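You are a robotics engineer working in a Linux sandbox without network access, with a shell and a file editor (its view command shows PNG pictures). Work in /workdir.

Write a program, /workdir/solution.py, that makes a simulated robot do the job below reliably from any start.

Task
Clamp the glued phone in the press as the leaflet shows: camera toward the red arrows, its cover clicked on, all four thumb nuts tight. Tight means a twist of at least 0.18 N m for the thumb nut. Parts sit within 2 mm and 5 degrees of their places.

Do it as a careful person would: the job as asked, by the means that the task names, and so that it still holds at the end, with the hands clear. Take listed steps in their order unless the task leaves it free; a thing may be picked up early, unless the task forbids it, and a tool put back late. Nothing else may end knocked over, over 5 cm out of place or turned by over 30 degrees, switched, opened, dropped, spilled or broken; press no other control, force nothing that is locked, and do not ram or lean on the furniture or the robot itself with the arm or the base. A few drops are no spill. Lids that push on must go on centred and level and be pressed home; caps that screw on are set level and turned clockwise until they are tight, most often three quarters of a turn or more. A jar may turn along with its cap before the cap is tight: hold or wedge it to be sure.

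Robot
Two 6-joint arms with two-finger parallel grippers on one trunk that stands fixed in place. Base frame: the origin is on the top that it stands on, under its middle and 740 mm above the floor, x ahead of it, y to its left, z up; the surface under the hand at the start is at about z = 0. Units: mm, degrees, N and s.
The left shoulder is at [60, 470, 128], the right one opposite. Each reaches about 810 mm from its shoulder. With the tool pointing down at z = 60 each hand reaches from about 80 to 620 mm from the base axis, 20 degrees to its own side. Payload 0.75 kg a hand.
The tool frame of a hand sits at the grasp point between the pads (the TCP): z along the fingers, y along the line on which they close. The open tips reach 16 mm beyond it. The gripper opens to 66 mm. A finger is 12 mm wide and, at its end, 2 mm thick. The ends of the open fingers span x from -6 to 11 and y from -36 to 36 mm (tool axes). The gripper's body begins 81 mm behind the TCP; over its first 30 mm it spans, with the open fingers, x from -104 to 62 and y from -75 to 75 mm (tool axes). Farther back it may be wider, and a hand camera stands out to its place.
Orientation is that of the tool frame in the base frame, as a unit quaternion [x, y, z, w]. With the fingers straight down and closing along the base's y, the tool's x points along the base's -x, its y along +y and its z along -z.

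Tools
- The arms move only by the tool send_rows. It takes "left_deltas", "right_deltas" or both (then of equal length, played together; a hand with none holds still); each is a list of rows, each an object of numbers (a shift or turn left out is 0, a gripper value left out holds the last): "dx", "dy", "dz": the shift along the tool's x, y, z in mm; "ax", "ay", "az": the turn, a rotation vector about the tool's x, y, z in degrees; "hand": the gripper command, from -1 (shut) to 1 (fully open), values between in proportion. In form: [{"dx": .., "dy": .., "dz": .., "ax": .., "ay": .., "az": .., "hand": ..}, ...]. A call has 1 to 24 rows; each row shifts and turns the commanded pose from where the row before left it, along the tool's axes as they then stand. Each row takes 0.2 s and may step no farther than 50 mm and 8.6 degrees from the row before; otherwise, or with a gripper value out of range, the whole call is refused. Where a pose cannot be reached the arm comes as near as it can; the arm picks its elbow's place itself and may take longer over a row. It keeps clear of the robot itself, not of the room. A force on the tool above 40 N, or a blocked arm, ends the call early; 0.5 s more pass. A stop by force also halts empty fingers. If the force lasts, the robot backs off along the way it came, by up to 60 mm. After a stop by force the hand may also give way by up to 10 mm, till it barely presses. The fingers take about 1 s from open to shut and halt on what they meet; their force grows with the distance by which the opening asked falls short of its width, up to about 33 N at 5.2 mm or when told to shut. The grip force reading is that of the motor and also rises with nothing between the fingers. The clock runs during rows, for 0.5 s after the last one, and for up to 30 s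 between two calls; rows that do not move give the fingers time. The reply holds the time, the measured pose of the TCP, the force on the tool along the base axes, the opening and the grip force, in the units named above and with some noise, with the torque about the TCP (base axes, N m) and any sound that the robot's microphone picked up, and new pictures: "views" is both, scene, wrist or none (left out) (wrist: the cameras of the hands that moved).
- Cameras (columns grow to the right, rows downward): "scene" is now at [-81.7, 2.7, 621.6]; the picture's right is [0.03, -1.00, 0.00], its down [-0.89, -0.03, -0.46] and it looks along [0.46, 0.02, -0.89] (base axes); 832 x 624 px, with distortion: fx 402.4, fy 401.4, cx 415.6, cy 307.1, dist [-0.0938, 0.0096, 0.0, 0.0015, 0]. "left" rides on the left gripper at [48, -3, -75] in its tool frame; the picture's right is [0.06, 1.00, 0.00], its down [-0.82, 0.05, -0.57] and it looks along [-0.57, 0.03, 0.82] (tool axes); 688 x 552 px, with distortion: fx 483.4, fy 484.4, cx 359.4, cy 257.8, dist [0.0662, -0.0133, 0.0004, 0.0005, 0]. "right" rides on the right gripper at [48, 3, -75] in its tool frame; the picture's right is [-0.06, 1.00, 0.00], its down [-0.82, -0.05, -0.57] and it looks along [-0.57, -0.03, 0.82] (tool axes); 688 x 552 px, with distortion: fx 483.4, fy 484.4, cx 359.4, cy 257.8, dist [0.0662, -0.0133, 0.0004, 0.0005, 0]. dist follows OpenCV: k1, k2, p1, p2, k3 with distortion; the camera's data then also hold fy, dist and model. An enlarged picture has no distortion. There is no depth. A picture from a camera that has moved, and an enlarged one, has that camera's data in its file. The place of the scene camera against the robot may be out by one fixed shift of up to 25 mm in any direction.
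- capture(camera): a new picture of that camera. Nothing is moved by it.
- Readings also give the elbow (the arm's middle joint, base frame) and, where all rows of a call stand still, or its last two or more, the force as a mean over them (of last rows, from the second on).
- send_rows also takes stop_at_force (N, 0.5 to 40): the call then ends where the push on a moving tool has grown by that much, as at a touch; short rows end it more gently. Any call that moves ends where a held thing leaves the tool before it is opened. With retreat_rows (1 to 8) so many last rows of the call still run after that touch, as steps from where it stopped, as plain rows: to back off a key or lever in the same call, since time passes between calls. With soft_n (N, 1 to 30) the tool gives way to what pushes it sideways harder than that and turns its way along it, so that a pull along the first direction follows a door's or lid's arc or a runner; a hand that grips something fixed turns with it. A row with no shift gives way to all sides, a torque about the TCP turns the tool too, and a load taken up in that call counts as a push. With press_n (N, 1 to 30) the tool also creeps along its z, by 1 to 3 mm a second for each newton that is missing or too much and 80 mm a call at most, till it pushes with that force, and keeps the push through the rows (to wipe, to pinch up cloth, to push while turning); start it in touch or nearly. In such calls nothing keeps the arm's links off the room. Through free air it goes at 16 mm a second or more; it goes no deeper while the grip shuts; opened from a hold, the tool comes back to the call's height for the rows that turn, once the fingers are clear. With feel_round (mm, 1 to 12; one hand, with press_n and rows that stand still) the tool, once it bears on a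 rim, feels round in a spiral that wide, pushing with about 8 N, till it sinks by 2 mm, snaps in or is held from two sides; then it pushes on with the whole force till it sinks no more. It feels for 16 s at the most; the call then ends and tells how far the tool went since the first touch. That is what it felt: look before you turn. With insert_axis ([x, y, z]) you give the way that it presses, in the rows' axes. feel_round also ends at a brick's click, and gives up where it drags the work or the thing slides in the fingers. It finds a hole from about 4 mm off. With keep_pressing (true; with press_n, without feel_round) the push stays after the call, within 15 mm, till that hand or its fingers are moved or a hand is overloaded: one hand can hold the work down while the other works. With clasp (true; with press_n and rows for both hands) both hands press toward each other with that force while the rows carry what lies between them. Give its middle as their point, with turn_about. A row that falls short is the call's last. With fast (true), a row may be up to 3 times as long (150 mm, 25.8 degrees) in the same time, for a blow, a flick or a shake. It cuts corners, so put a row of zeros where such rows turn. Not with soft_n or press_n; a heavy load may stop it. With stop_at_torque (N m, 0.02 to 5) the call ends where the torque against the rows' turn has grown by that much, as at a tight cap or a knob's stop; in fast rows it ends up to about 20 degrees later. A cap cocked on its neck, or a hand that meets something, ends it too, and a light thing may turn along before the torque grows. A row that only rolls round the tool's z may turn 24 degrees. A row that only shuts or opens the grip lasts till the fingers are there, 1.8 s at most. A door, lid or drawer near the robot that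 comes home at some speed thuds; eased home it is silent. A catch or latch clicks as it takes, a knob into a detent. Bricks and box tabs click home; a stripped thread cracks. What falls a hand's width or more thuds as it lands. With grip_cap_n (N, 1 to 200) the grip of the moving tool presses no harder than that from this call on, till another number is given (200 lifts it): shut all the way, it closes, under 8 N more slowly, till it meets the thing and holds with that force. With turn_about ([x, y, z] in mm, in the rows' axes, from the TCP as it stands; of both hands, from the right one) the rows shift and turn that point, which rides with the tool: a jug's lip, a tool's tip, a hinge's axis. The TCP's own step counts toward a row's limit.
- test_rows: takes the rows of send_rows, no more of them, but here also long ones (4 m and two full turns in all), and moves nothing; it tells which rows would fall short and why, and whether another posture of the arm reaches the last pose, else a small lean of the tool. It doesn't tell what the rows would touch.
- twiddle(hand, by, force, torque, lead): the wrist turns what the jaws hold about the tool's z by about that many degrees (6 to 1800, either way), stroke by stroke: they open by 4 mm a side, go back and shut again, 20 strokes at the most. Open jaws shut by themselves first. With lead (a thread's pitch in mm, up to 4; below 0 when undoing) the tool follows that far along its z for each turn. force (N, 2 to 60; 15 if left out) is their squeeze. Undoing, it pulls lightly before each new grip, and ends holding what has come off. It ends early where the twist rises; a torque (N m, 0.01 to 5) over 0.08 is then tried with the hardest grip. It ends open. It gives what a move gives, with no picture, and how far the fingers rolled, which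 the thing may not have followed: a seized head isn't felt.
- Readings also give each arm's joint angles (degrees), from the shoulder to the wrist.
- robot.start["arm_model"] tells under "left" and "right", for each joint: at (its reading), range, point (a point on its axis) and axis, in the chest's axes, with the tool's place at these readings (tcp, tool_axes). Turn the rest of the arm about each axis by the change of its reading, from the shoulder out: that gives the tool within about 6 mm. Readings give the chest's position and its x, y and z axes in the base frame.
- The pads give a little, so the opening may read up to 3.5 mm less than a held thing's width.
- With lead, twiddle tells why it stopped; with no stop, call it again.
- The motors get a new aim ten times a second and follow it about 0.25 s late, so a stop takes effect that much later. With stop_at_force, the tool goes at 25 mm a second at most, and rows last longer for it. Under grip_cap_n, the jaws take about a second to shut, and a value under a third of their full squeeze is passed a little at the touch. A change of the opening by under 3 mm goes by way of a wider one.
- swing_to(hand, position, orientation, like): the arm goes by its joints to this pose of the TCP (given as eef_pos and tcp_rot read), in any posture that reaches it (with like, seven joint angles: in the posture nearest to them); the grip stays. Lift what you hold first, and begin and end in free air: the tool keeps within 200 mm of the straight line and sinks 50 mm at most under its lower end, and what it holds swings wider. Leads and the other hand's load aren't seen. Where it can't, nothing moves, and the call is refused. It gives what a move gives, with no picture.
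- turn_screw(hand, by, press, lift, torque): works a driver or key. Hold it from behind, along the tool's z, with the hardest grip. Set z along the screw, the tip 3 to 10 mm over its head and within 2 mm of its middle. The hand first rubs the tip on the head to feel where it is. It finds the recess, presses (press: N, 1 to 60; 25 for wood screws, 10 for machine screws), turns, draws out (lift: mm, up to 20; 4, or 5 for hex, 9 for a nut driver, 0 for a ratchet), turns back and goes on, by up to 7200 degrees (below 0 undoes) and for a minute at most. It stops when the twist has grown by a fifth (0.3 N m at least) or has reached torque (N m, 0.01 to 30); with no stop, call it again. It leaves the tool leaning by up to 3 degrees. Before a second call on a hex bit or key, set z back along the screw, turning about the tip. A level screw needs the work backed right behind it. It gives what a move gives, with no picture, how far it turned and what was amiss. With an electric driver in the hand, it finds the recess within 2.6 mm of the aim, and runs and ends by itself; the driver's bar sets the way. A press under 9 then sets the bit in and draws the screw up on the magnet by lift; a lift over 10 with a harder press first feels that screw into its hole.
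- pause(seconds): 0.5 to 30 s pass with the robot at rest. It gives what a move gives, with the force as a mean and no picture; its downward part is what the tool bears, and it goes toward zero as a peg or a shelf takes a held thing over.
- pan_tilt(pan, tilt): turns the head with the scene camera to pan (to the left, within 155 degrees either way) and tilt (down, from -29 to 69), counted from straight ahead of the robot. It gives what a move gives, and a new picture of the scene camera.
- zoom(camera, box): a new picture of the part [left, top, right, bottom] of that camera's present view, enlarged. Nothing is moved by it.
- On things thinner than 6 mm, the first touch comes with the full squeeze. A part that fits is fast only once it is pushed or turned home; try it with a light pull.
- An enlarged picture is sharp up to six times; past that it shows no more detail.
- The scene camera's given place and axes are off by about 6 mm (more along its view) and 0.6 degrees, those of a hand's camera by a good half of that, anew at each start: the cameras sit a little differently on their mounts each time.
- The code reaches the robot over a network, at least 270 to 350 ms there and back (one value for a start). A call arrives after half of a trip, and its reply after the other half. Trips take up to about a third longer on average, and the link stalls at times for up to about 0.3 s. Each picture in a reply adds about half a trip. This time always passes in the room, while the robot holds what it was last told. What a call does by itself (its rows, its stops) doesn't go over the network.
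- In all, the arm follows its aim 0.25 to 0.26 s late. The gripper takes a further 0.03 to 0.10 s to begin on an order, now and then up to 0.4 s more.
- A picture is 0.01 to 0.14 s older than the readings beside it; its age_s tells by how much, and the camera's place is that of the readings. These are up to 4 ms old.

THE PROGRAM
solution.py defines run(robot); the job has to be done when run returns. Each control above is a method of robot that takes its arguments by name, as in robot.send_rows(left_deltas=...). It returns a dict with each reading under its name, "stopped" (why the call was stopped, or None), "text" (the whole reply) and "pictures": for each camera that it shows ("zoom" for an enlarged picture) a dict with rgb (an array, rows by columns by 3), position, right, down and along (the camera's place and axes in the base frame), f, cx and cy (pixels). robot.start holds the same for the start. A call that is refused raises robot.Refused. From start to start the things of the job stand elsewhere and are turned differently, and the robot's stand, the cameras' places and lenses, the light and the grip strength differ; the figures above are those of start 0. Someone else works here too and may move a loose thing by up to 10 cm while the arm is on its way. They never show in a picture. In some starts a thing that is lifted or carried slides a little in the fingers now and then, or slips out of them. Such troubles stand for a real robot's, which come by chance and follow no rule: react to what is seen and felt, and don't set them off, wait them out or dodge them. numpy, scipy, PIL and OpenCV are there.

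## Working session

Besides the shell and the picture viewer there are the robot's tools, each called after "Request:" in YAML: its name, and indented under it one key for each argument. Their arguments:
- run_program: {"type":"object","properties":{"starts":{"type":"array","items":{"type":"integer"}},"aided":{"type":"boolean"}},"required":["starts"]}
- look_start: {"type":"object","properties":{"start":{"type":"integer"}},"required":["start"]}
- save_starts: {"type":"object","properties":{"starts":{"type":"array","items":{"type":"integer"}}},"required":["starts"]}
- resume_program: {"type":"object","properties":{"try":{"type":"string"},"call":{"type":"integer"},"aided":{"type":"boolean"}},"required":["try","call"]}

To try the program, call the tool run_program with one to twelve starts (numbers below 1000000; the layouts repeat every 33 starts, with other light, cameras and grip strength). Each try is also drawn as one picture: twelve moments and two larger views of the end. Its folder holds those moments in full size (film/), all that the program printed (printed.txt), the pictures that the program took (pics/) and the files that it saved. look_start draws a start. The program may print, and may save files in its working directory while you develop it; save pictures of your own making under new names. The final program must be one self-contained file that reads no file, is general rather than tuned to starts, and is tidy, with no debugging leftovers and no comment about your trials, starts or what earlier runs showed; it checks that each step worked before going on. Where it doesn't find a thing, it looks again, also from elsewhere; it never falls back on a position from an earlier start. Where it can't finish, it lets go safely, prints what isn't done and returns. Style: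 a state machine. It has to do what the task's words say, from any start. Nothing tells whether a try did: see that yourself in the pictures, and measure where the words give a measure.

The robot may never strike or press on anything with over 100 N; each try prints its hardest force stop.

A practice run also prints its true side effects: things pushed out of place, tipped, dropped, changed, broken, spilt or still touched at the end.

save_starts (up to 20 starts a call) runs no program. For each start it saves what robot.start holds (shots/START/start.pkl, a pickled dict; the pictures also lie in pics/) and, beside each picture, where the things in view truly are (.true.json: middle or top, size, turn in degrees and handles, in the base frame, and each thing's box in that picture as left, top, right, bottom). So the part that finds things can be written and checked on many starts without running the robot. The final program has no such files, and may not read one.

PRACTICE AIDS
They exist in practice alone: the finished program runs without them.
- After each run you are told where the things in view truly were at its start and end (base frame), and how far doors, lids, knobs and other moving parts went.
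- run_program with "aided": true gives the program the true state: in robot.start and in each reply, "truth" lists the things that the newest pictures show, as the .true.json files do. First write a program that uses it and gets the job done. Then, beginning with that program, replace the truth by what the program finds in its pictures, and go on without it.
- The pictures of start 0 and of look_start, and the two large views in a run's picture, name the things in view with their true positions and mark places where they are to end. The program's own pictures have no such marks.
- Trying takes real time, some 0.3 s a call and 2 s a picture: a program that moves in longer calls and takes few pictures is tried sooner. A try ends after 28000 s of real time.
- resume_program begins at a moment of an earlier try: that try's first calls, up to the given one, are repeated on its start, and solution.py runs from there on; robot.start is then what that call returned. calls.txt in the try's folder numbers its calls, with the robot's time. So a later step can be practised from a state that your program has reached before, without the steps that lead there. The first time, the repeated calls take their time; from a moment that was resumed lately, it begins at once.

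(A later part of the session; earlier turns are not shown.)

```bash
cd /workdir && cat dev/hooks.py dev/wrap.py dev/core.py dev/build.py dev/lg.sh tmp/t11.py tmp/t12.py
```

```text
import io, glob
_G = globals()
class _P(pickle.Pickler):
    def persistent_id(s, o):
        if isinstance(o, Recorder): return 'robot'
        if isinstance(o, type) and _G.get(o.__name__) is o and o.__module__ == Job.__module__: return o.__name__
        if isinstance(o, Kind): return next(k for k, v in _G.items() if v is o)
def _load(path, robot):
    u = pickle.Unpickler(open(path, 'rb')); u.persistent_load = lambda k: robot if k == 'robot' else _G[k]
    return u.load()
def print(*a): log('PRINT', *a); builtins.print(*a)
_NAMES = {'green pad': 'green press pad', 'phone': 'glued phone', 'cover': 'white phone cover', 'orange pad': 'orange press pad', 'bar': 'press bar', 'sleeve': 'stop sleeve', 'ring': 'buffer ring', 'nut': 'thumb nut'}
def _truth(kind, near):
    T = Dev.truth
    if not T: return ''
    T = T['things'] if isinstance(T, dict) else T
    c = [t for t in T if t['name'] == _NAMES[kind.name]]
    if not c: return ''
    t = min(c, key=lambda t: np.linalg.norm(np.array(t['centre']) - near[:3, 3]))
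    return f"TRUE {t['centre']} yaw {t.get('yaw')} tilt {t.get('tilt')}"
def _state(name):
    f = getattr(Job, name)
    def g(s):
        m = s.move
        log('==', name, '' if m is None else f'{m.kind.name} {m.arm.side} from {m.source[:3,3]} t{tilt(m.source):.0f} to {m.target[:3,3]} lean {tilt(m.grasp):.0f} cost {m.cost:.1f} {"seat" if m.seat else "relay"}')
        if Dev.dir:
            os.makedirs('states', exist_ok=True)
            if s.rig.scene is not None: s.rig.scene.blurs = {}
            b = io.BytesIO(); _P(b).dump((s, name, getattr(s.rig.robot, 'start'))); import gzip
            open(f'states/{Dev.n}.pkl', 'wb').write(b.getvalue()) if name in SAVE else None
        return f(s)
    g.__name__ = name; setattr(Job, name, g)
SAVE = ('survey', 'click', 'screw_on', 'lay_cover', 'recover', 'finish', 'insert')
for _n in ('calibrate', 'survey', 'fetch', 'set_down', 'insert', 'lay_cover', 'check', 'click', 'screw_on', 'tighten', 'recover', 'finish', 'give_up'):
    if hasattr(Job, _n): _state(_n)
def _spy(cls, name, say):
    f = getattr(cls, name)
    def g(s, *a, **k):
        r = f(s, *a, **k); log('  ', name, say(s, r, *a, **k)); return r
    setattr(cls, name, g)
_spy(Arm, 'edge', lambda s, r, goal, point, **k: f'{s.miss(goal, point)} tilt {difference(goal, s.tool)[3:5]} {k}')
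_spy(Arm, 'set_opening', lambda s, r, o, **k: f'{o} -> {s.opening}')
_spy(Job, 'look_in_hand', lambda s, r, v: f'{r} {difference(s.held, inverse(s.move.grasp))} w {s.move.arm.opening} est {(s.move.arm.tool @ s.held)[:3,3]} {_truth(s.move.kind, s.move.arm.tool @ s.held)}')
_spy(Job, 'lower', lambda s, r, *a: f'{r} at {(inverse(s.bench.press) @ s.move.arm.tool @ s.held)[:3,3]}')
_spy(Job, 'sight_seat', lambda s, r: f'off {difference(r, s.move.target)} part in seat {difference(s.move.arm.tool @ s.held, r)}')
_spy(Arm, 'settle', lambda s, r, *a, **k: f'{s.miss(*a[:2])}')
_spy(Bench, 'inspect', lambda s, r, x, *a: f'{x.kind.name} {difference(s.seated[x], x.pose)[[0, 1, 5]] if x in s.seated else "NOT SEATED"} {_truth(x.kind, s.press @ x.pose)} press {s.press[:2, 3]} {heading(s.press):.2f}')
_spy(Arm, 'roll_to', lambda s, r, *a, **k: f'{a} twist {r} w {s.opening} lag {(s.angles - s.aims)[5]:.2f} tip {carry(s.tool, [0, 0, 16])}')
_spy(Job, 'sits', lambda s, r: f'{r}')
_spy(Calibration, 'calibrate', lambda s, r, arm: f'{s.press[:3,3]} {heading(s.press):.2f} n {len(s.sightings)} rms {np.sqrt((M(s)**2).mean(0))}')
_fresh = _run
def _run(robot):
    if robot.start['time_s'] < 0.5: return _fresh(robot)
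    run_, n = open('/workdir/dev/resume.txt').read().split()
    job, name, start = _load(f'/workdir/runs/{run_}/states/{n}.pkl', robot)
    robot.start = start; Dev.n = int(n)
    if 'resumed' in _G: return resumed(job, name)
    job.run(getattr(job, name))


# ======== dev only ========
import pickle, os, sys, time, traceback, builtins
np.set_printoptions(precision=2, suppress=True, floatmode='fixed', linewidth=200)
class Dev:
    n = 0; t = 0.0; out = None; rec = None; truth = None; k = 0; dir = '.'
def log(*a):
    builtins.print(f'[{Dev.n} {Dev.t:.0f}s]', *a, file=Dev.out or sys.stdout, flush=True)
class Recorder:
    def __init__(s, robot):
        s._r = robot; s.start = robot.start; s.Refused = robot.Refused
        s._keep('start', {}, robot.start)
    def _keep(s, name, kw, r):
        if Dev.rec is None: return
        q = dict(r) if isinstance(r, dict) else r
        if isinstance(r, dict) and r.get('pictures'):
            q['pictures'] = {c: {k: v for k, v in p.items() if k != 'rgb'} for c, p in r['pictures'].items()}
        pickle.dump((Dev.n, name, kw, q), Dev.rec); Dev.rec.flush()
    def __getattr__(s, name):
        f = getattr(s._r, name)
        def call(**kw):
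            try: r = f(**kw)
            except s.Refused as e:
                log('REFUSED', name, e); s._keep(name, kw, 'refused: ' + str(e)); raise
            Dev.n += 1; Dev.t = r.get('time_s', Dev.t)
            if r.get('truth'): Dev.truth = r['truth']
            if r.get('stopped'): log('STOPPED', name, r['stopped'])
            for line in r.get('text', '').split('\n'):
                if any(w in line for w in ('sound', 'heard', 'click', 'thud', 'crack')): log('SOUND', line)
            s._keep(name, kw, r)
            return r
        return call
def overlay(view, shape, pose, blockers=(), guess=None, label=''):
    im = np.ascontiguousarray(view.rgb[..., ::-1]).astype(np.uint8)
    o = Outline(view, shape, pose, blockers)
    if guess is not None:
        for u in Outline(view, shape, guess, blockers, 12).pixels: cv2.circle(im, tuple(int(x * 16) for x in u), 12, (255, 128, 0), -1, cv2.LINE_AA, 4)
    if len(o.pixels):
        d, g = o.nearest_edges(view, 3)
        for u, a, b in zip(o.pixels, d, g):
            cv2.circle(im, tuple(int(x * 16) for x in u), 14, (0, 255, 0) if abs(a) < 1.2 and b > 8 else (255, 0, 255), -1, cv2.LINE_AA, 4)
    cv2.putText(im, label, (4, 16 if len(label) > 30 else 40), 0, .55 if len(label) > 30 else 1.4, (0, 255, 255), 1 if len(label) > 30 else 3, cv2.LINE_AA)
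    return im
def _shown(f):
    def g(view, shape, guess, spread, blockers=(), *a, **k):
        pose, share = f(view, shape, guess, spread, blockers, *a, **k)
        who = sys._getframe(1).f_code.co_name
        if Dev.dir and who not in ('examine', 'sight', 'best_fit'):
            Dev.k += 1
            os.makedirs(Dev.dir + '/dbg', exist_ok=True)
            cv2.imwrite(f'{Dev.dir}/dbg/{Dev.n:04d}_{Dev.k}_{who}.jpg', overlay(view, shape, pose, blockers, guess, f'{Dev.n} {who} {share:.2f} d={difference(pose, guess)}'), [1, 80])
            log('     fit', who, f'{share:.2f}', difference(pose, guess))
        return pose, share
    return g
fit = _shown(fit); best_fit = _shown(best_fit)
_run = run
def run(robot):
    Dev.out = open('log.txt', 'w'); Dev.rec = open('calls.pkl', 'wb')
    t = time.process_time()
    try: _run(Recorder(robot))
    except Exception:
        log(traceback.format_exc()); builtins.print(traceback.format_exc()[-600:])
    log('cpu', round(time.process_time() - t))
def M(cal): return np.array([cal.equations(*e)[0] for e in cal.sightings])*cal.SIGHT_SPREAD
import glob,pickle,json,sys,os,time
_src=sorted(glob.glob('/workdir/dev/src/*.py'))
for _f in _src: exec(compile(open(_f).read(),_f,'exec'))
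np.set_printoptions(precision=2,suppress=True,floatmode='fixed',linewidth=200)
class Still:
    class Refused(Exception): pass
    def __init__(s,n): s.start=pickle.load(open(f'/workdir/shots/{n}/start.pkl','rb'))
def truth(n): return json.load(open(f'/workdir/shots/{n}/pics/000_scene.true.json'))['things']
def calls(run):
    """recorded calls of a run: list of (n,name,kw,reply); pictures get 'file'"""
    f=open(f'{run}/calls.pkl','rb'); out=[]
    try:
        while True: out.append(pickle.load(f))
    except Exception: pass
    files=sorted(glob.glob(f'{run}/pics/*.png'),key=lambda p:int(os.path.basename(p).split('_')[0]))
    for n,name,kw,r in out:
        if isinstance(r,dict):
            for c,p in r.get('pictures',{}).items():
                g=next((x for x in files if x.endswith(f'_{c}.png')),None); p['file']=g
                if g: files.remove(g)
    return out
def load(r):
    return dict(r,pictures={c:dict(p,rgb=cv2.imread(p['file'])[...,::-1]) for c,p in r.get('pictures',{}).items()})
class End(BaseException): pass
class Replay:
    class Refused(Exception): pass
    def __init__(s,run,stop=10**9): s.C=calls(run); s.start=load(s.C[0][3]); s.i=1; s.stop=stop
    def __getattr__(s,name):
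        def call(**kw):
            if s.i>=len(s.C) or s.C[s.i][0]>s.stop: raise End()
            n,nm,k,r=s.C[s.i]; s.i+=1; s.n=n
            if nm!=name: print('replay differs at',n,nm,name); raise End()
            if isinstance(r,str): raise s.Refused(r)
            return load(r)
        return call
def montage(ims,cols,w,path):
    ims=[cv2.imread(i) if isinstance(i,str) else i for i in ims]; h=int(w*.76)
    ims=[cv2.resize(i,(w,h),interpolation=cv2.INTER_AREA) for i in ims]
    while len(ims)%cols: ims.append(ims[0]*0)
    cv2.imwrite(path,np.vstack([np.hstack(ims[i:i+cols]) for i in range(0,len(ims),cols)]),[1,88])
def tiles(run):
    c=pickle.load(open(f'{run}/cal.pkl','rb')); C=calls(run); k=max(i for i,e in enumerate(C) if e[1]=='capture' and e[2]['camera']=='scene')
    return c,View(load(C[k][3])['pictures']['scene'],c['scene']),[View(load(e[3])['pictures']['zoom'],c['scene']) for e in C[k+1:] if e[1]=='zoom' and e[2]['camera']=='scene']
def ortho(views,x0,x1,y0,y1,z,res):
    g=np.dstack([*np.meshgrid(np.arange(x1,x0,-res),np.arange(y1,y0,-res),indexing='ij')]); g=np.dstack([g,np.full(g.shape[:2],z)])
    im=np.zeros(g.shape,np.float32)
    for v in views:
        u=v.pixels(g); m=v.inside(u,2); im[m]=v.sample(u)[m]
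    return np.ascontiguousarray(im[...,::-1]).astype(np.uint8)
def M(cal): return np.array([cal.equations(*e)[0] for e in cal.sightings])*cal.SIGHT_SPREAD
def views(run):
    out=[]
    for t,d,a,b in pickle.load(open(f'{run}/views.pkl','rb')):
        v=View.__new__(View); v.__dict__.update(d); v.blurs={}; v.rgb=v.rgb.astype(np.float32); out.append((t,v,a,b))
    return out
def bgr(v,label=''):
    im=np.ascontiguousarray(v.rgb[...,::-1]).astype(np.uint8); cv2.putText(im,label,(4,20),0,.7,(0,255,255),2); return im
_w=open('/workdir/dev/wrap.py').read(); exec(_w[_w.index('def overlay'):_w.index('def _shown')])
KINDS={'green press pad':GREEN_PAD,'glued phone':PHONE,'white phone cover':COVER,'orange press pad':ORANGE_PAD,'press bar':BAR,'stop sleeve':SLEEVE,'buffer ring':RING,'thumb nut':NUT}
def tpose(t):
    k=KINDS[t['name']]; return k,shift(*t['centre'])@turn(z=0 if k.round else t['yaw']+(0 if k is BAR else 90))
def modelfit(make,g,obs,rounds=4,prior=1.0):
    """obs: [view,pose,spread,blockers]; make(g)->shape. Fits the numbers in g."""
    keys=list(g); g0=dict(g)
    for it in range(rounds):
        H=np.eye(len(keys))/prior**2; b=np.array([(g0[k]-g[k])/prior**2 for k in keys]); S=make(g); Sk=[make({**g,k:g[k]+.05}) for k in keys]; sh=[]
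        for o in obs:
            v,P,sp,bl=o; P,s=fit(v,S,P,sp,bl,slack=1.2 if it<2 else .5); o[1]=P; sh.append(s); R=[];Jg=[];Jp=[]
            for i,body in enumerate(S):
                if not body.edged: continue
                oth=[Body(x.points,edged=False) for x in S if x is not body and x.planes is not None]
                ol=Outline(v,[body]+oth,P,bl)
                if len(ol.points)<3: continue
                d,st=ol.nearest_edges(v,max(3,(1.0 if it<2 else .4)*v.pixels_per_mm(P[:3,3]))); ok=st>8
                if not ok.any(): continue
                def sup(bd,Pp):
                    u=v.pixels(carry(Pp,bd.points)); return (ol.normals@u.T).max(1)
                s0=sup(body,P); R.append(d[ok]); Jg.append(np.array([(sup(x[i],P)-s0)/.05 for x in Sk]).T[ok]); Jp.append(np.array([(sup(body,nudged(P,e*.05))-s0)/.05 for e in np.eye(6)]).T[ok])
            if not R: continue
            r,Jg,Jp=np.concatenate(R),np.vstack(Jg),np.vstack(Jp); w=1/(1+(r/(2 if it<2 else 1))**2)
            Hp=Jp.T@(Jp*w[:,None])+np.diag((np.array(sp)+1e-3)**-2.); Hx=Jg.T@(Jp*w[:,None])
            H+=Jg.T@(Jg*w[:,None])-Hx@np.linalg.solve(Hp,Hx.T); b+=Jg.T@(w*r)-Hx@np.linalg.solve(Hp,Jp.T@(w*r))
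        for k,a in zip(keys,np.linalg.solve(H,b)): g[k]+=a
    print({k:round(float(a),2) for k,a in g.items()},'share',np.round(np.percentile(sh,[0,50,100]),2),len(obs))
    return g
def truetiles(st,run='runs/009_start%d'):
    c,s,T=tiles(run%st); ph=[t for t in truth(st%33) if t['name']=='glued phone'][0]['centre']
    P=shift(310,ph[1]-142,16); W=P@inverse(c['press'])
    for v in [s]+T: v.pose=W@v.pose
    return P,s,T
class TileRig(Rig):
    """scene camera emulated from stored tiles"""
    def __init__(s,st,run='runs/009_start%d'):
        Rig.__init__(s,Still(st%33)); s.P,s.scene,s.T=truetiles(st,run)
    def look(s,points=None):
        if points is None: return s.scene
        l,t,r,b=s.scene.box_round(points); k=832/(r-l); mid=points.mean(0)
        v=View(dict(rgb=np.zeros((624,832,3)),f=s.scene.focal[0]*k,cx=0,cy=0),s.scene.pose); v.centre=np.array([416,312])-v.pixels(mid)
        d=np.dstack([(np.moveaxis(np.indices((624,832)),0,-1)[...,::-1]-v.centre)/v.focal,np.ones((624,832))]); X=carry(v.pose,d*500); best=np.full((624,832),9.)
        for w in [s.scene]+s.T:
            if w is not s.scene and np.abs(w.pixels(mid)-[416,312]).max()>1100: continue
            u=w.pixels(X); m=np.abs((u-[416,312])/[414,310]).max(-1); m=np.where(m<1,m,10) if w is not s.scene else m*0+5
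            k=m<best; v.rgb[k]=w.sample(u)[k]; best[k]=m[k]
        return v
class ShotRig(Rig):
    """scene camera replayed from an x3 run"""
    def __init__(s,st,run='runs/011_start%d'):
        Rig.__init__(s,Still(st%33)); V=views(run%st); s.scene=V[0][1]; s.P=V[0][3]; s.Z=[(a,v) for t,v,a,b in V if t=='z']
    def look(s,points=None):
        if points is None: return s.scene
        m=points.mean(0); w=np.ptp(s.scene.pixels(points),axis=0).max()
        v=min(s.Z,key=lambda z:np.linalg.norm((z[0]-m)[:2]))[1]; [z[1].blurs.clear() for z in s.Z]; return v
def pic(run,n):
    """file of the first picture taken at or after call n"""
    return next(p['file'] for e in calls('/workdir/runs/'+run) if e[0]>=n and isinstance(e[3],dict) for p in e[3].get('pictures',{}).values())
def state(run,n):
    """the last pickled job at or before call n"""
    ks=sorted(int(os.path.basename(f)[:-4]) for f in glob.glob(f'/workdir/runs/{run}/states/*.pkl')); k=max(x for x in ks if x<=n)
    class U(pickle.Unpickler):
        def persistent_load(s,k): return None if k=='robot' else globals()[k]
    return U(open(f'/workdir/runs/{run}/states/{k}.pkl','rb')).load()[0]
def wrist_views(run,first,last):
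    """(call, job, arm, view) for the wrist pictures in this range of calls; the job as last pickled"""
    for n,name,kw,r in calls('/workdir/runs/'+run):
        if n<first-6 or n>last or not isinstance(r,dict): continue
        if 'left_eef_pos' in r and name not in('capture','zoom'): rd=r
        if n>=first and name=='capture' and kw['camera']!='scene':
            job=state(run,n); arm=job.rig.arms[kw['camera']=='right']; arm.read(rd); p=load(r)['pictures'][arm.side]
            arm.fuse(arm.angles,View.given_pose(p)@inverse(arm.given_mount),8)
            yield n,job,arm,View(p,arm.tool@arm.mount)
#!/usr/bin/env python3
# build.py final | dev | <experiment.py>
import glob,sys,os
what=sys.argv[1]
text='\n\n'.join(open(f).read() for f in sorted(glob.glob('/workdir/dev/src/*.py'))).replace('Rotation\n\n\n#','Rotation\n\n#')
if what not in('final','dev'): text+='\n\n'+open(what).read()
if what!='final':
    text+=open('/workdir/dev/wrap.py').read()
    if os.path.exists('/workdir/dev/hooks.py'): text+=open('/workdir/dev/hooks.py').read()
compile(text,'solution.py','exec')
open('/workdir/solution.py','w').write(text); print(len(text.split('\n')),'lines')
#!/bin/bash
# lg.sh RUN [from-call] [grep -v pattern]
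awk -v n=${2:-0} '{split(substr($1,2),a," "); if (a[1]+0>=n || $1 !~ /^\[/) print}' /workdir/runs/$1/log.txt | grep -Ev "${3:-fit (calibrate|aim|__init__)|== survey|== insert|aim \[}" | sed -E 's/ [0-9]+s\]/]/; s/ +/ /g; s/\[ /[/g; s/\{.*wiggle.: ([0-9.]+).*\}/w\1/; s/\{.down.: False\}/lat/; s/\{\}//' | cut -c1-170
exec(open('/workdir/dev/core.py').read())
ims=[]
for st in map(int,sys.argv[1:]):
    rig=ShotRig(st); t0=time.time(); b=Bench(rig,rig.P); T=truth(st%33); line=f'{st}'
    steps=leaflet_steps()
    for step in steps:
        k=step[0].kind; want=len(step); C=b.candidates(k)[:want+2]; res=[b.examine(k,c) for c in C]; got=[r for r in res if r is not None]
        line+=f'\n   {k.name} {"".join("-x"[r is not None] for r in res)}' if len(got)!=want or any(r is None for r in res[:want]) else ''
        for t in T:
            if KINDS[t['name']] is not k or not got: continue
            G=tpose(t)[1]; r=min(got,key=lambda r:np.linalg.norm(r[:3,3]-G[:3,3])); e=r[:3,3]-G[:3,3]; dy=0 if k.round else wrapped(heading(r)-heading(G),360 if k.token else 180)
            if np.abs(e).max()>2.2 or abs(tilt(r)-t['tilt'])>3.5 or abs(dy)>1.5: line+=f'\n   {k.name} at {G[:3,3]} err {e} tilt {tilt(r):.0f}/{t["tilt"]} yaw {dy:.1f}'
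        for i,(c,r) in enumerate(zip(C,res)):
            if (i<want)!=(r is not None) or (r is not None and tilt(r)>1):
                ims.append(overlay(rig.look(c[None,:3,3]),k.shape,c if r is None else r,label=f"{st} {k.name} {i} {r is not None and round(tilt(r))}"))
    del rig,b
    print(line,round(time.time()-t0),flush=True)
montage(ims,6,320,'tmp/a.jpg')
exec(open('/workdir/dev/core.py').read())
for st in map(int,sys.argv[1:]):
    rig=ShotRig(st); t0=time.time(); b=Bench(rig,rig.P); T=truth(st%33); line=f'{st} press y {rig.P[1,3]}'
    for step in leaflet_steps():
        k=step[0].kind; got=[]
        for t in T:
            if KINDS[t['name']] is not k: continue
            G=tpose(t)[1]
            if t['tilt']>2: G=b.examine(k,G)
            got.append(G)
        got.sort(key=lambda p:-p[1,3]); seats=sorted(step,key=lambda s:-s.pose[1,3])
        line+=f'\n  {k.name}:'
        for G,s in zip(got,seats):
            t1=time.time(); m=plan(b,G,s)
            if m is None: line+=f' NONE{G[:2,3].round()}'; continue
            tool=m.source@m.grasp
            line+=f' {m.arm.side[0]}{"" if m.seat else "R"+str(m.target[:2,3].astype(int))} c{m.cost:.1f} l{tilt(m.grasp):.0f}'+(f' t{tilt(G):.0f}' if tilt(G)>1 else '')+(f' ({time.time()-t1:.0f}s)' if time.time()-t1>1.5 else '')+';'
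        for s in step: b.seated[s]=s.pose
        b.survey(rig.scene)
    print(line.replace('\n',''),flush=True); del rig,b
```

```bash
cd /workdir && ls runs | tail -20; dev/lg.sh 020_start0 330 'fit |== survey' | head -120
```

```text
011_start28
011_start4
011_start5
011_start7
012_start0
013_start0
014_start0
015_start0
016_start0
016_start10
016_start12
017_start0
017_start12
017_start2
018_start2
019_start2
020_start0
020_start10
020_start12
020_start5
[330] edge [-0.63 0.03 -0.90 0.02] tilt [0.04 -0.05] w0
[330] lower True at [35.39 -47.95 48.42]
[331] edge [-0.72 -0.18 -0.26 -0.04] tilt [0.08 -0.12] w0
[331] lower True at [35.47 -47.73 37.78]
[332] set_opening 29.9 -> 29.6
[333] == check ring right from [332.09 -288.83 9.76] t0 to [345.37 -78.12 54.95] lean 0 cost 0.1 seat
[335] inspect ring [-0.93 0.01 -0.96] TRUE [344.0, -73.0, 55.0] yaw -128.0 tilt 0 press [311.08 -29.57] -0.84
[338] == fetch ring right from [474.64 -302.81 9.85] t0 to [275.37 -77.05 54.95] lean 0 cost 0.1 seat
[342] edge [2.87 0.88 1.80 -0.03] tilt [0.61 -0.76] {'down': np.False_}
[343] edge [0.75 0.32 2.67 -0.04] tilt [0.45 -0.24] {'down': np.False_}
[343] settle [0.75 0.32 0.67 -0.04]
[344] edge [-1.54 -0.71 0.02 -0.06] tilt [0.37 -0.07] 
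[345] edge [0.32 0.18 1.41 0.32] tilt [0.50 -0.44] 
[346] set_opening 0 -> 16.7
[347] == insert ring right from [474.64 -302.81 9.85] t0 to [275.37 -77.05 54.95] lean 0 cost 0.1 seat
[349] look_in_hand True [-1.54 -1.08 -1.66 0.15 -1.14 -0.44] w 16.7 est [274.81 -78.21 87.68] TRUE [275.0, -74.0, 88.0] yaw -8.0 tilt 1
[349] sight_seat off [-0.40 0.10 -0.27 -0.00 0.00 -0.01] part in seat [-0.17 -1.27 33.00 0.43 -0.84 -0.00]
[350] edge [-0.28 -0.25 -0.45 0.13] tilt [-0.96 0.79] {'down': np.True_}
[350] settle [-0.28 -0.25 -1.95 0.13]
[351] edge [-0.41 0.05 -1.20 0.02] tilt [-1.11 0.83] w0
[351] lower True at [-35.04 -48.02 48.88]
[352] edge [-0.34 -0.12 -0.82 0.03] tilt [-1.20 0.80] w0
[352] lower True at [-35.11 -47.86 38.50]
[353] set_opening 29.9 -> 29.9
[354] == check ring right from [474.64 -302.81 9.85] t0 to [275.37 -77.05 54.95] lean 0 cost 0.1 seat
[356] inspect ring [-0.89 0.20 0.18] TRUE [274.0, -73.0, 55.0] yaw -9.0 tilt 0 press [311.04 -29.61] -0.85
[359] == fetch nut left from [109.43 3.62 6.52] t0 to [276.76 18.91 65.80] lean 0 cost 0.2 seat
[362] settle [0.92 0.20 0.37 -0.29]
[363] edge [-0.11 0.91 1.02 0.02] tilt [-0.10 0.38] 
[364] set_opening 0 -> 24.6
[365] == insert nut left from [109.43 3.62 6.52] t0 to [276.76 18.91 65.80] lean 0 cost 0.2 seat
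[367] look_in_hand True [1.70 -0.39 -3.46 0.38 0.15 0.02] w 24.6 est [274.38 18.77 90.76] TRUE [272.0, 23.0, 91.0] yaw 163.0 tilt 0
[367] sight_seat off [0.41 0.06 -0.17 -0.00 0.00 -0.20] part in seat [-2.79 -0.21 25.13 -0.15 -0.04 -0.00]
[369] look_in_hand True [1.51 -0.36 -3.18 0.38 -0.00 0.02] w 24.6 est [277.09 19.36 88.01] TRUE [275.0, 24.0, 89.0] yaw 163.0 tilt 1
[369] sight_seat off [0.24 0.00 -0.32 -0.00 0.00 -0.19] part in seat [0.09 0.45 22.52 -0.10 -0.00 -0.00]
[370] edge [-0.28 0.64 -0.07 0.05] tilt [0.06 -0.11] {'down': np.True_}
[370] settle [-0.28 0.64 -1.57 0.05]
[371] edge [0.32 0.19 -1.83 0.08] tilt [0.04 -0.14] w0
[371] lower True at [-35.05 47.81 55.31]
[372] roll_to (-160.0,) twist -0.08 w 22.7 lag -0.50 tip [276.80 20.12 60.49]
[373] look_in_hand True [0.52 -0.42 -6.88 0.35 -0.14 0.02] w 22.7 est [276.31 19.48 71.06] TRUE [275.0, 23.0, 72.0] yaw 166.0 tilt 0
[373] sight_seat off [-0.29 -0.20 0.47 -0.00 0.00 156.96] part in seat [-0.16 0.77 4.80 1.04 -0.25 -0.00]
[373] sits True
[373] == screw_on nut left from [109.43 3.62 6.52] t0 to [276.76 18.91 65.80] lean 0 cost 0.2 seat
[374] roll_to (130.0, 0) twist 0.09 w 23.4 lag 0.39 tip [276.31 19.29 59.32]
[374] == tighten nut left from [109.43 3.62 6.52] t0 to [276.76 18.91 65.80] lean 0 cost 0.2 seat
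[375] roll_to (-160.0, 36) twist 0.0 w 36.3 lag -0.46 tip [277.31 18.93 58.81]
[376] roll_to (130.0, 0) twist 0.03 w 24.9 lag 0.10 tip [277.48 19.06 57.64]
[377] roll_to (-160.0, 36) twist -0.04 w 35.7 lag -0.29 tip [277.57 18.83 57.49]
[378] roll_to (130.0, 0) twist 0.09 w 23.5 lag 0.53 tip [277.18 19.09 56.90]
[379] roll_to (-160.0, 36) twist -0.09 w 35.4 lag -0.07 tip [277.18 18.39 56.86]
[380] roll_to (130.0, 0) twist 0.0 w 23.4 lag 0.49 tip [277.53 18.94 56.37]
[381] roll_to (-160.0, 36) twist -0.03 w 36.5 lag -0.15 tip [277.24 19.55 56.07]
[382] roll_to (130.0, 0) twist 0.1 w 25.0 lag 0.52 tip [276.80 19.05 55.53]
[383] roll_to (-160.0, 36) twist -0.03 w 36.1 lag -0.30 tip [276.97 18.98 55.50]
[384] roll_to (130.0, 0) twist 0.06 w 23.4 lag 0.20 tip [277.23 19.07 55.21]
[385] roll_to (-160.0, 36) twist -0.01 w 35.6 lag -0.40 tip [277.28 19.31 55.22]
[386] roll_to (130.0, 0) twist 0.09 w 23.3 lag 0.50 tip [276.83 19.13 54.78]
[387] roll_to (-160.0, 36) twist 0.02 w 36.6 lag -0.12 tip [277.14 19.39 54.69]
[388] roll_to (130.0, 0) twist 0.21 w 21.2 lag 1.08 tip [286.67 18.98 55.30]
[389] set_opening 0 -> 20.6
[390] roll_to (np.float64(132.5),) twist 0.26 w 20.2 lag 1.31 tip [286.46 18.79 55.26]
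[391] roll_to (np.float64(135.0),) twist 0.12 w 19.1 lag 0.81 tip [286.40 18.43 55.40]
[392] roll_to (-160.0, 36) twist -0.07 w 36.3 lag -0.30 tip [277.90 19.23 54.50]
[393] STOPPED send_rows stopped in row 11 (left hand): the held thing left the tool; the commanded pose is now the measured one
[393] PRINT Setback in tighten: the left arm stopped: stopped in row 11 (left hand): the held thing left the tool; the commanded pose is now the measured one.
[393] == recover nut left from [109.43 3.62 6.52] t0 to [276.76 18.91 65.80] lean 0 cost 0.2 seat
[394] set_opening 36 -> 36.2
[402] PRINT Setback in survey: the press is not to be seen.
[402] == recover 
[406] PRINT Setback in survey: the press is not to be seen.
[406] == recover 
[410] PRINT Setback in survey: the press is not to be seen.
[410] == recover 
[414] PRINT Setback in survey: the press is not to be seen.
[414] == recover 
[418] PRINT Setback in survey: the press is not to be seen.
[418] == recover 
[422] PRINT Setback in survey: the press is not to be seen.
[422] == recover 
[426] PRINT Setback in survey: the press is not to be seen.
[426] == give_up 
[426] == recover 
[426] == finish 
[426] PRINT Not done: nut not in place, nut not in place, nut not in place, nut not in place, nut not tight, nut not tight, nut not tight, nut not tight.
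[426] cpu 137
```

```bash
cd /workdir && dev/lg.sh 019_start2 0 'fit |== survey' | head -150; cat dev/x5.py
```

```text
[384] inspect ring NOT SEATED TRUE [345.0, 74.0, 55.0] yaw -78.0 tilt 0
[387] == fetch nut left from [142.85 174.85 6.96] t0 to [276.69 73.51 65.80] lean 0 cost 0.0 seat
[391] edge [-0.87 0.11 2.14 0.20] tilt [0.34 -0.30] {'down': np.False_}
[391] settle True [-0.87 0.11 0.14 0.20]
[392] edge [-0.99 1.22 -0.64 0.27] tilt [0.54 -0.37] 
[393] edge [-0.41 1.18 0.13 0.07] tilt [0.47 -0.65] 
[394] edge [-0.13 -0.16 0.15 0.02] tilt [0.16 -0.90] 
[395] set_opening 0 -> 23.2
[396] == insert nut left from [142.85 174.85 6.96] t0 to [276.69 73.51 65.80] lean 0 cost 0.0 seat
[398] look_in_hand [-0.29 0.55 -2.76 -0.75 -0.14 -0.04] w 23.2 est [274.77 74.39 91.30] TRUE [273.0, 75.0, 92.0] yaw 99.0 tilt 0
[398] sight_seat off [0.11 -0.05 0.08 0.00 0.00 -0.45] part in seat [-2.04 0.93 25.42 0.22 0.07 -0.00]
[398] aim [0.11 -0.05 0.08 0.00 0.00 -0.45]
[399] edge [0.72 -0.45 1.08 -0.00] tilt [-0.10 0.08] {'down': np.True_}
[400] edge [0.85 -0.62 1.46 -0.00] tilt [-0.12 0.06] {'down': np.False_}
[401] edge [0.85 -0.63 1.72 -0.00] tilt [-0.14 0.05] {'down': np.False_}
[402] edge [0.92 -0.84 3.19 0.02] tilt [-0.31 0.01] {'down': np.False_}
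[403] edge [0.92 -0.85 3.28 0.02] tilt [-0.32 0.01] {'down': np.False_}
[403] settle False [0.92 -0.85 1.78 0.02]
[403] == screw_on nut left from [142.85 174.85 6.96] t0 to [276.69 73.51 65.80] lean 0 cost 0.0 seat
[404] look_in_hand [0.28 0.57 -3.43 -0.75 -0.14 -0.04] w 23.2 est [275.00 74.62 78.46] TRUE [273.0, 75.0, 79.0] yaw 99.0 tilt 0
[404] sight_seat off [0.15 0.14 -0.06 0.00 0.00 -0.46] part in seat [-1.84 0.97 12.73 0.41 0.05 0.00]
[405] edge [-1.28 0.25 -1.69 0.00] tilt [-0.06 0.39] {'learn': False}
[406] down tip in seat [0.17 -0.68 -1.69] tilt [0.08 -0.38] TRUE [275.0, 73.0, 72.0] yaw 99.0 tilt 0
[407] edge [-1.33 0.17 -1.59 -0.00] tilt [-0.05 0.40] {'learn': False}
[408] down tip in seat [0.20 -0.73 -1.66] tilt [0.12 -0.36] TRUE [275.0, 73.0, 72.0] yaw 99.0 tilt 0
[409] set_opening 0 -> 23.5
[410] stroke 0 mz [0.1, 0.05, 0.06] w 23.5 grip 13.3 q-aim [-0.29 -0.16 0.40 -0.05 -0.12 -0.00] q6 -160.0 left_mean force: [-1.38, 3.86, 8.91] 
[411] tip in seat [0.00 0.51 -2.26] tilt [-0.04 -0.20] TRUE [275.0, 73.0, 71.0] yaw -61.0 tilt 0
[412] set_opening 38 -> 38.5
[413] back mz [-0.39, -0.11, 0.02] w 38.5 grip 0.0 q-aim [-0.27 0.34 0.60 0.02 -0.32 -0.43] q6 159.6 left_mean force: [-4.54, 9.09, 0.1] 
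[414] edge [0.02 0.16 3.16 -0.01] tilt [-0.18 -0.61] {'learn': False}
[415] set_opening 0 -> 23.7
[416] stroke 1 mz [0.2, 0.22, 0.07] w 23.4 grip 10.8 q-aim [-0.25 0.43 0.61 0.16 -0.39 -0.19] q6 -160.2 left_mean force: [-0.59, 0.54, 2.75] 
[417] tip in seat [0.47 -0.02 -7.97] tilt [-0.11 -0.29] TRUE [275.0, 73.0, 70.0] yaw -18.0 tilt 0
[418] set_opening 38 -> 38.7
[419] back mz [0.17, 0.02, -0.03] w 38.7 grip 0.0 q-aim [-0.24 0.47 0.64 0.17 -0.47 -0.88] q6 159.1 left_mean force: [0.15, -1.36, 2.53] 
[420] edge [-0.04 -0.22 4.32 -0.03] tilt [-0.31 -0.70] {'learn': False}
[421] set_opening 0 -> 24.1
[422] stroke 2 mz [-0.01, -0.1, 0.08] w 23.5 grip 9.7 q-aim [-0.19 0.58 0.52 -0.08 -0.45 0.11] q6 -159.9 left_mean force: [0.68, 0.14, 1.42] 
[423] tip in seat [-0.96 1.08 -8.59] tilt [-0.55 -0.66] TRUE [275.0, 73.0, 69.0] yaw 29.0 tilt 0
[424] set_opening 38 -> 38.7
[425] back mz [0.33, 0.18, -0.09] w 38.7 grip 0.0 q-aim [-0.18 0.60 0.74 -0.03 -0.53 -0.40] q6 159.6 left_mean force: [1.82, -2.43, 1.92] 
[426] edge [-0.05 1.35 6.10 -0.28] tilt [0.02 -0.61] {'learn': False}
[427] set_opening 0 -> 22.3
[428] stroke 3 mz [-0.03, -0.13, 0.03] w 21.9 grip 10.4 q-aim [-0.20 0.89 0.51 -0.02 -0.23 0.12] q6 -159.9 left_mean force: [-0.65, 1.37, 1.77] 
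[429] tip in seat [0.93 -0.34 -11.03] tilt [-0.44 -0.21] TRUE [275.0, 73.0, 69.0] yaw 72.0 tilt 0
[430] set_opening 38 -> 37.8
[431] back mz [-0.15, -0.22, -0.06] w 37.8 grip 0.0 q-aim [-0.19 0.91 0.48 0.06 -0.24 -0.79] q6 159.2 left_mean force: [0.29, -1.08, 0.43] 
[432] edge [-0.17 0.24 7.15 -0.01] tilt [-0.60 -0.73] {'learn': False}
[433] set_opening 0 -> 21.9
[434] stroke 4 mz [-0.2, -0.24, 0.05] w 21.8 grip 10.8 q-aim [-0.15 0.97 0.68 -0.12 -0.17 -0.01] q6 -160.0 left_mean force: [-0.55, 1.81, -1.98] 
[435] tip in seat [-2.38 3.61 -12.41] tilt [-1.45 -0.94] TRUE [275.0, 75.0, 68.0] yaw 118.0 tilt 0
[436] set_opening 38 -> 38.1
[437] back mz [-0.4, -0.08, 0.0] w 38.1 grip 0.1 q-aim [-0.13 0.95 0.69 -0.07 -0.44 -0.40] q6 159.6 left_mean force: [0.48, 0.12, -0.8] 
[438] edge [-0.72 1.30 8.18 -0.33] tilt [-0.29 -0.39] {'learn': False}
[439] set_opening 0 -> 22.0
[440] stroke 5 mz [0.37, 0.14, 0.03] w 21.6 grip 12.3 q-aim [-0.27 1.00 0.85 -0.06 -0.55 0.28] q6 -159.7 left_mean force: [1.03, -0.83, 0.38] 
[441] tip in seat [0.96 0.71 -13.45] tilt [-0.60 -0.06] TRUE [275.0, 75.0, 67.0] yaw 163.0 tilt 0
[442] set_opening 38 -> 37.8
[443] back mz [-0.12, -0.12, -0.02] w 37.8 grip 0.2 q-aim [-0.22 0.97 0.83 0.07 -0.47 -0.31] q6 159.7 left_mean force: [-2.94, 5.68, -2.54] 
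[444] edge [-0.17 -0.07 8.79 0.01] tilt [-0.68 -0.49] {'learn': False}
[445] set_opening 0 -> 22.3
[446] stroke 6 mz [-0.15, -0.03, 0.1] w 21.9 grip 10.2 q-aim [-0.33 1.09 0.71 -0.12 -0.63 0.49] q6 -159.5 left_mean force: [-0.36, 1.59, -0.23] 
[447] tip in seat [0.14 0.89 -13.62] tilt [-0.75 -0.44] TRUE [275.0, 75.0, 66.0] yaw -152.0 tilt 0
[448] set_opening 38 -> 38.0
[449] back mz [-0.2, -0.09, -0.02] w 38.0 grip 0.0 q-aim [-0.20 1.03 0.72 -0.03 -0.38 -0.39] q6 159.6 left_mean force: [-1.07, 1.49, -1.43] 
[450] edge [0.39 -0.17 8.85 -0.28] tilt [-0.77 -0.71] {'learn': False}
[451] set_opening 0 -> 23.4
[452] stroke 7 mz [-0.19, 0.0, 0.24] w 22.2 grip 11.1 q-aim [-0.22 1.14 0.72 -0.15 -0.38 0.92] q6 -159.1 left_mean force: [0.08, 1.22, 0.16] 
[453] tip in seat [0.76 0.47 -13.95] tilt [-0.76 -0.06] TRUE [275.0, 75.0, 66.0] yaw 75.0 tilt 0
[454] set_opening 38 -> 38.0
[455] back mz [0.03, 0.02, 0.0] w 38.0 grip 0.0 q-aim [-0.20 1.09 0.72 0.08 -0.41 -0.11] q6 159.9 left_mean force: [2.02, -2.05, -0.94] 
[456] edge [-0.15 0.17 9.55 0.01] tilt [-0.71 -0.51] {'learn': False}
[457] set_opening 0 -> 21.7
[458] step 0 mz [0.13, -0.13, 0.29] w 21.7 grip 30.5 q-aim [-0.22 1.09 0.73 -0.18 -0.45 1.24] q6 158.7 left_mean force: [-0.38, 0.96, 0.41] 
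[459] step 1 mz [-0.28, -0.35, 0.45] w 21.4 grip 30.9 q-aim [-0.24 1.10 0.72 -0.14 -0.42 1.69] q6 156.7 left_mean force: [-2.14, 4.33, 0.28] 
[460] step 2 mz [-0.11, -0.31, 0.49] w 21.4 grip 30.7 q-aim [-0.26 1.13 0.69 -0.09 -0.41 1.80] q6 154.3 left_mean force: [-1.57, 3.69, 0.08] 
[461] tip in seat [-0.45 1.59 -13.50] tilt [-0.98 -0.54] TRUE [275.0, 75.0, 66.0] yaw 72.0 tilt 0
[462] step 3 mz [-0.28, -0.4, 0.53] w 21.4 grip 30.6 q-aim [-0.28 1.13 0.69 -0.01 -0.41 1.96] q6 152.0 left_mean force: [-2.61, 4.2, 0.06] 
[463] step 4 mz [0.12, 0.13, 0.59] w 21.4 grip 30.3 q-aim [-0.32 1.12 0.70 0.08 -0.43 2.20] q6 149.7 left_mean force: [-3.44, 5.44, 0.08] 
[464] step 5 mz [-0.01, 0.1, 0.67] w 21.8 grip 30.5 q-aim [-0.33 1.12 0.70 0.10 -0.42 2.38] q6 147.4 left_mean force: [-0.43, 0.9, -0.1] 
[465] tip in seat [-0.32 1.47 -13.68] tilt [-0.89 -0.73] TRUE [275.0, 75.0, 66.0] yaw 66.0 tilt 0
[466] step 6 mz [0.01, 0.04, 0.67] w 21.8 grip 30.7 q-aim [-0.34 1.13 0.70 0.11 -0.42 2.52] q6 145.0 left_mean force: [-0.45, 1.36, -0.22] 
[467] step 7 mz [0.32, 0.18, 0.72] w 21.8 grip 31.1 q-aim [-0.32 1.12 0.70 0.08 -0.43 2.50] q6 142.5 left_mean force: [2.19, -4.58, 0.39] 
[468] set_opening 38 -> 37.9
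[469] open tip in seat [0.15 1.28 -13.82] tilt [-0.84 -0.59] TRUE [275.0, 75.0, 66.0] yaw 61.0 tilt 0
[471] up tip in seat [-1.20 3.22 14.91] tilt [-1.91 -1.17] TRUE [275.0, 75.0, 66.0] yaw 61.0 tilt 0
[471] cpu 4
def show(label, arm, r):
    t = next((l for l in r['text'].split('\n') if 'mean' in l and arm.side in l), '')
    log(label, 'mz', r[arm.side + '_moment'], 'w', arm.opening, 'grip', r[arm.side + '_grip_force'], 'q-aim', arm.angles - arm.aims, 'q6 %.1f' % arm.angles[5], t, r['stopped'] or '')
def where(job, label):
    arm = job.move.arm; v = arm.look(); b = job.bench
    goal = b.press @ job.move.seat.pose
    log(label, 'tip in seat', carry(inverse(goal) @ arm.tool, [0, 0, 16]), 'tilt', difference(shift(*arm.tool[:3,3]) @ turn(z=heading(arm.tool @ DOWN)) @ DOWN, arm.tool)[3:5], _truth(NUT, goal))
def roll(arm, by, pace=24, **o):
    count = int(abs(by) / pace) + 1
    arm.aims = arm.aims - np.r_[0, 0, 0, 0, 0, arm.sign * by]; arm.command = arm.command @ turn(z=by)
    return arm.send([{'az': by / count}] * count + [{'az': 0.0}] * 2, **o)
def screw_on(job):
    arm, rig = job.move.arm, job.rig
    target = job.sight_seat()
    for i in range(2):
        goal, bottom = job.holding_at(target, 4)
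        arm.edge(goal, bottom, learn=False); where(job, 'down')
    for k in range(9):
        if k == 0: arm.set_opening(0, grip_cap_n=12)
        r = roll(arm, arm.sign * arm.aims[5] + 160); show(f'stroke {k}', arm, r); where(job, '   ')
        tight = abs(r[arm.side + '_moment'][2]) > 0.15
        arm.set_opening(38)
        r = roll(arm, -320); show('  back', arm, r)
        goal = target @ turn(z=heading(arm.tool @ DOWN) - heading(target)) @ DOWN @ shift(z=-16 + 4)
        arm.edge(goal, [0, 0, 16], learn=False)
        if tight: break
        arm.set_opening(0, grip_cap_n=12)
    arm.set_opening(0, grip_cap_n=200)
    for k in range(14):
        r = roll(arm, 2.5); show(f'step {k}', arm, r)
        if k % 3 == 2: where(job, '   ')
        if abs(r[arm.side + '_moment'][2]) > 0.7: break
    arm.set_opening(38); where(job, 'open')
    rig.call('send_rows', **{arm.side + '_deltas': [{'dz': -20.0}, {'dz': -20.0}]}); where(job, 'up')
    return None
Job.screw_on = screw_on
_l = Job.look_in_hand
def look_in_hand(s, view):
    h = s.held; _l(s, view); s.held[:3, :3] = h[:3, :3]
Job.look_in_hand = look_in_hand
def resumed(job, name):
    job.bench.inspect([job.move.seat]); job.move = None
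    for s in job.steps[6]: job.bench.seated.setdefault(s, s.pose)
    job.run(job.survey)
```

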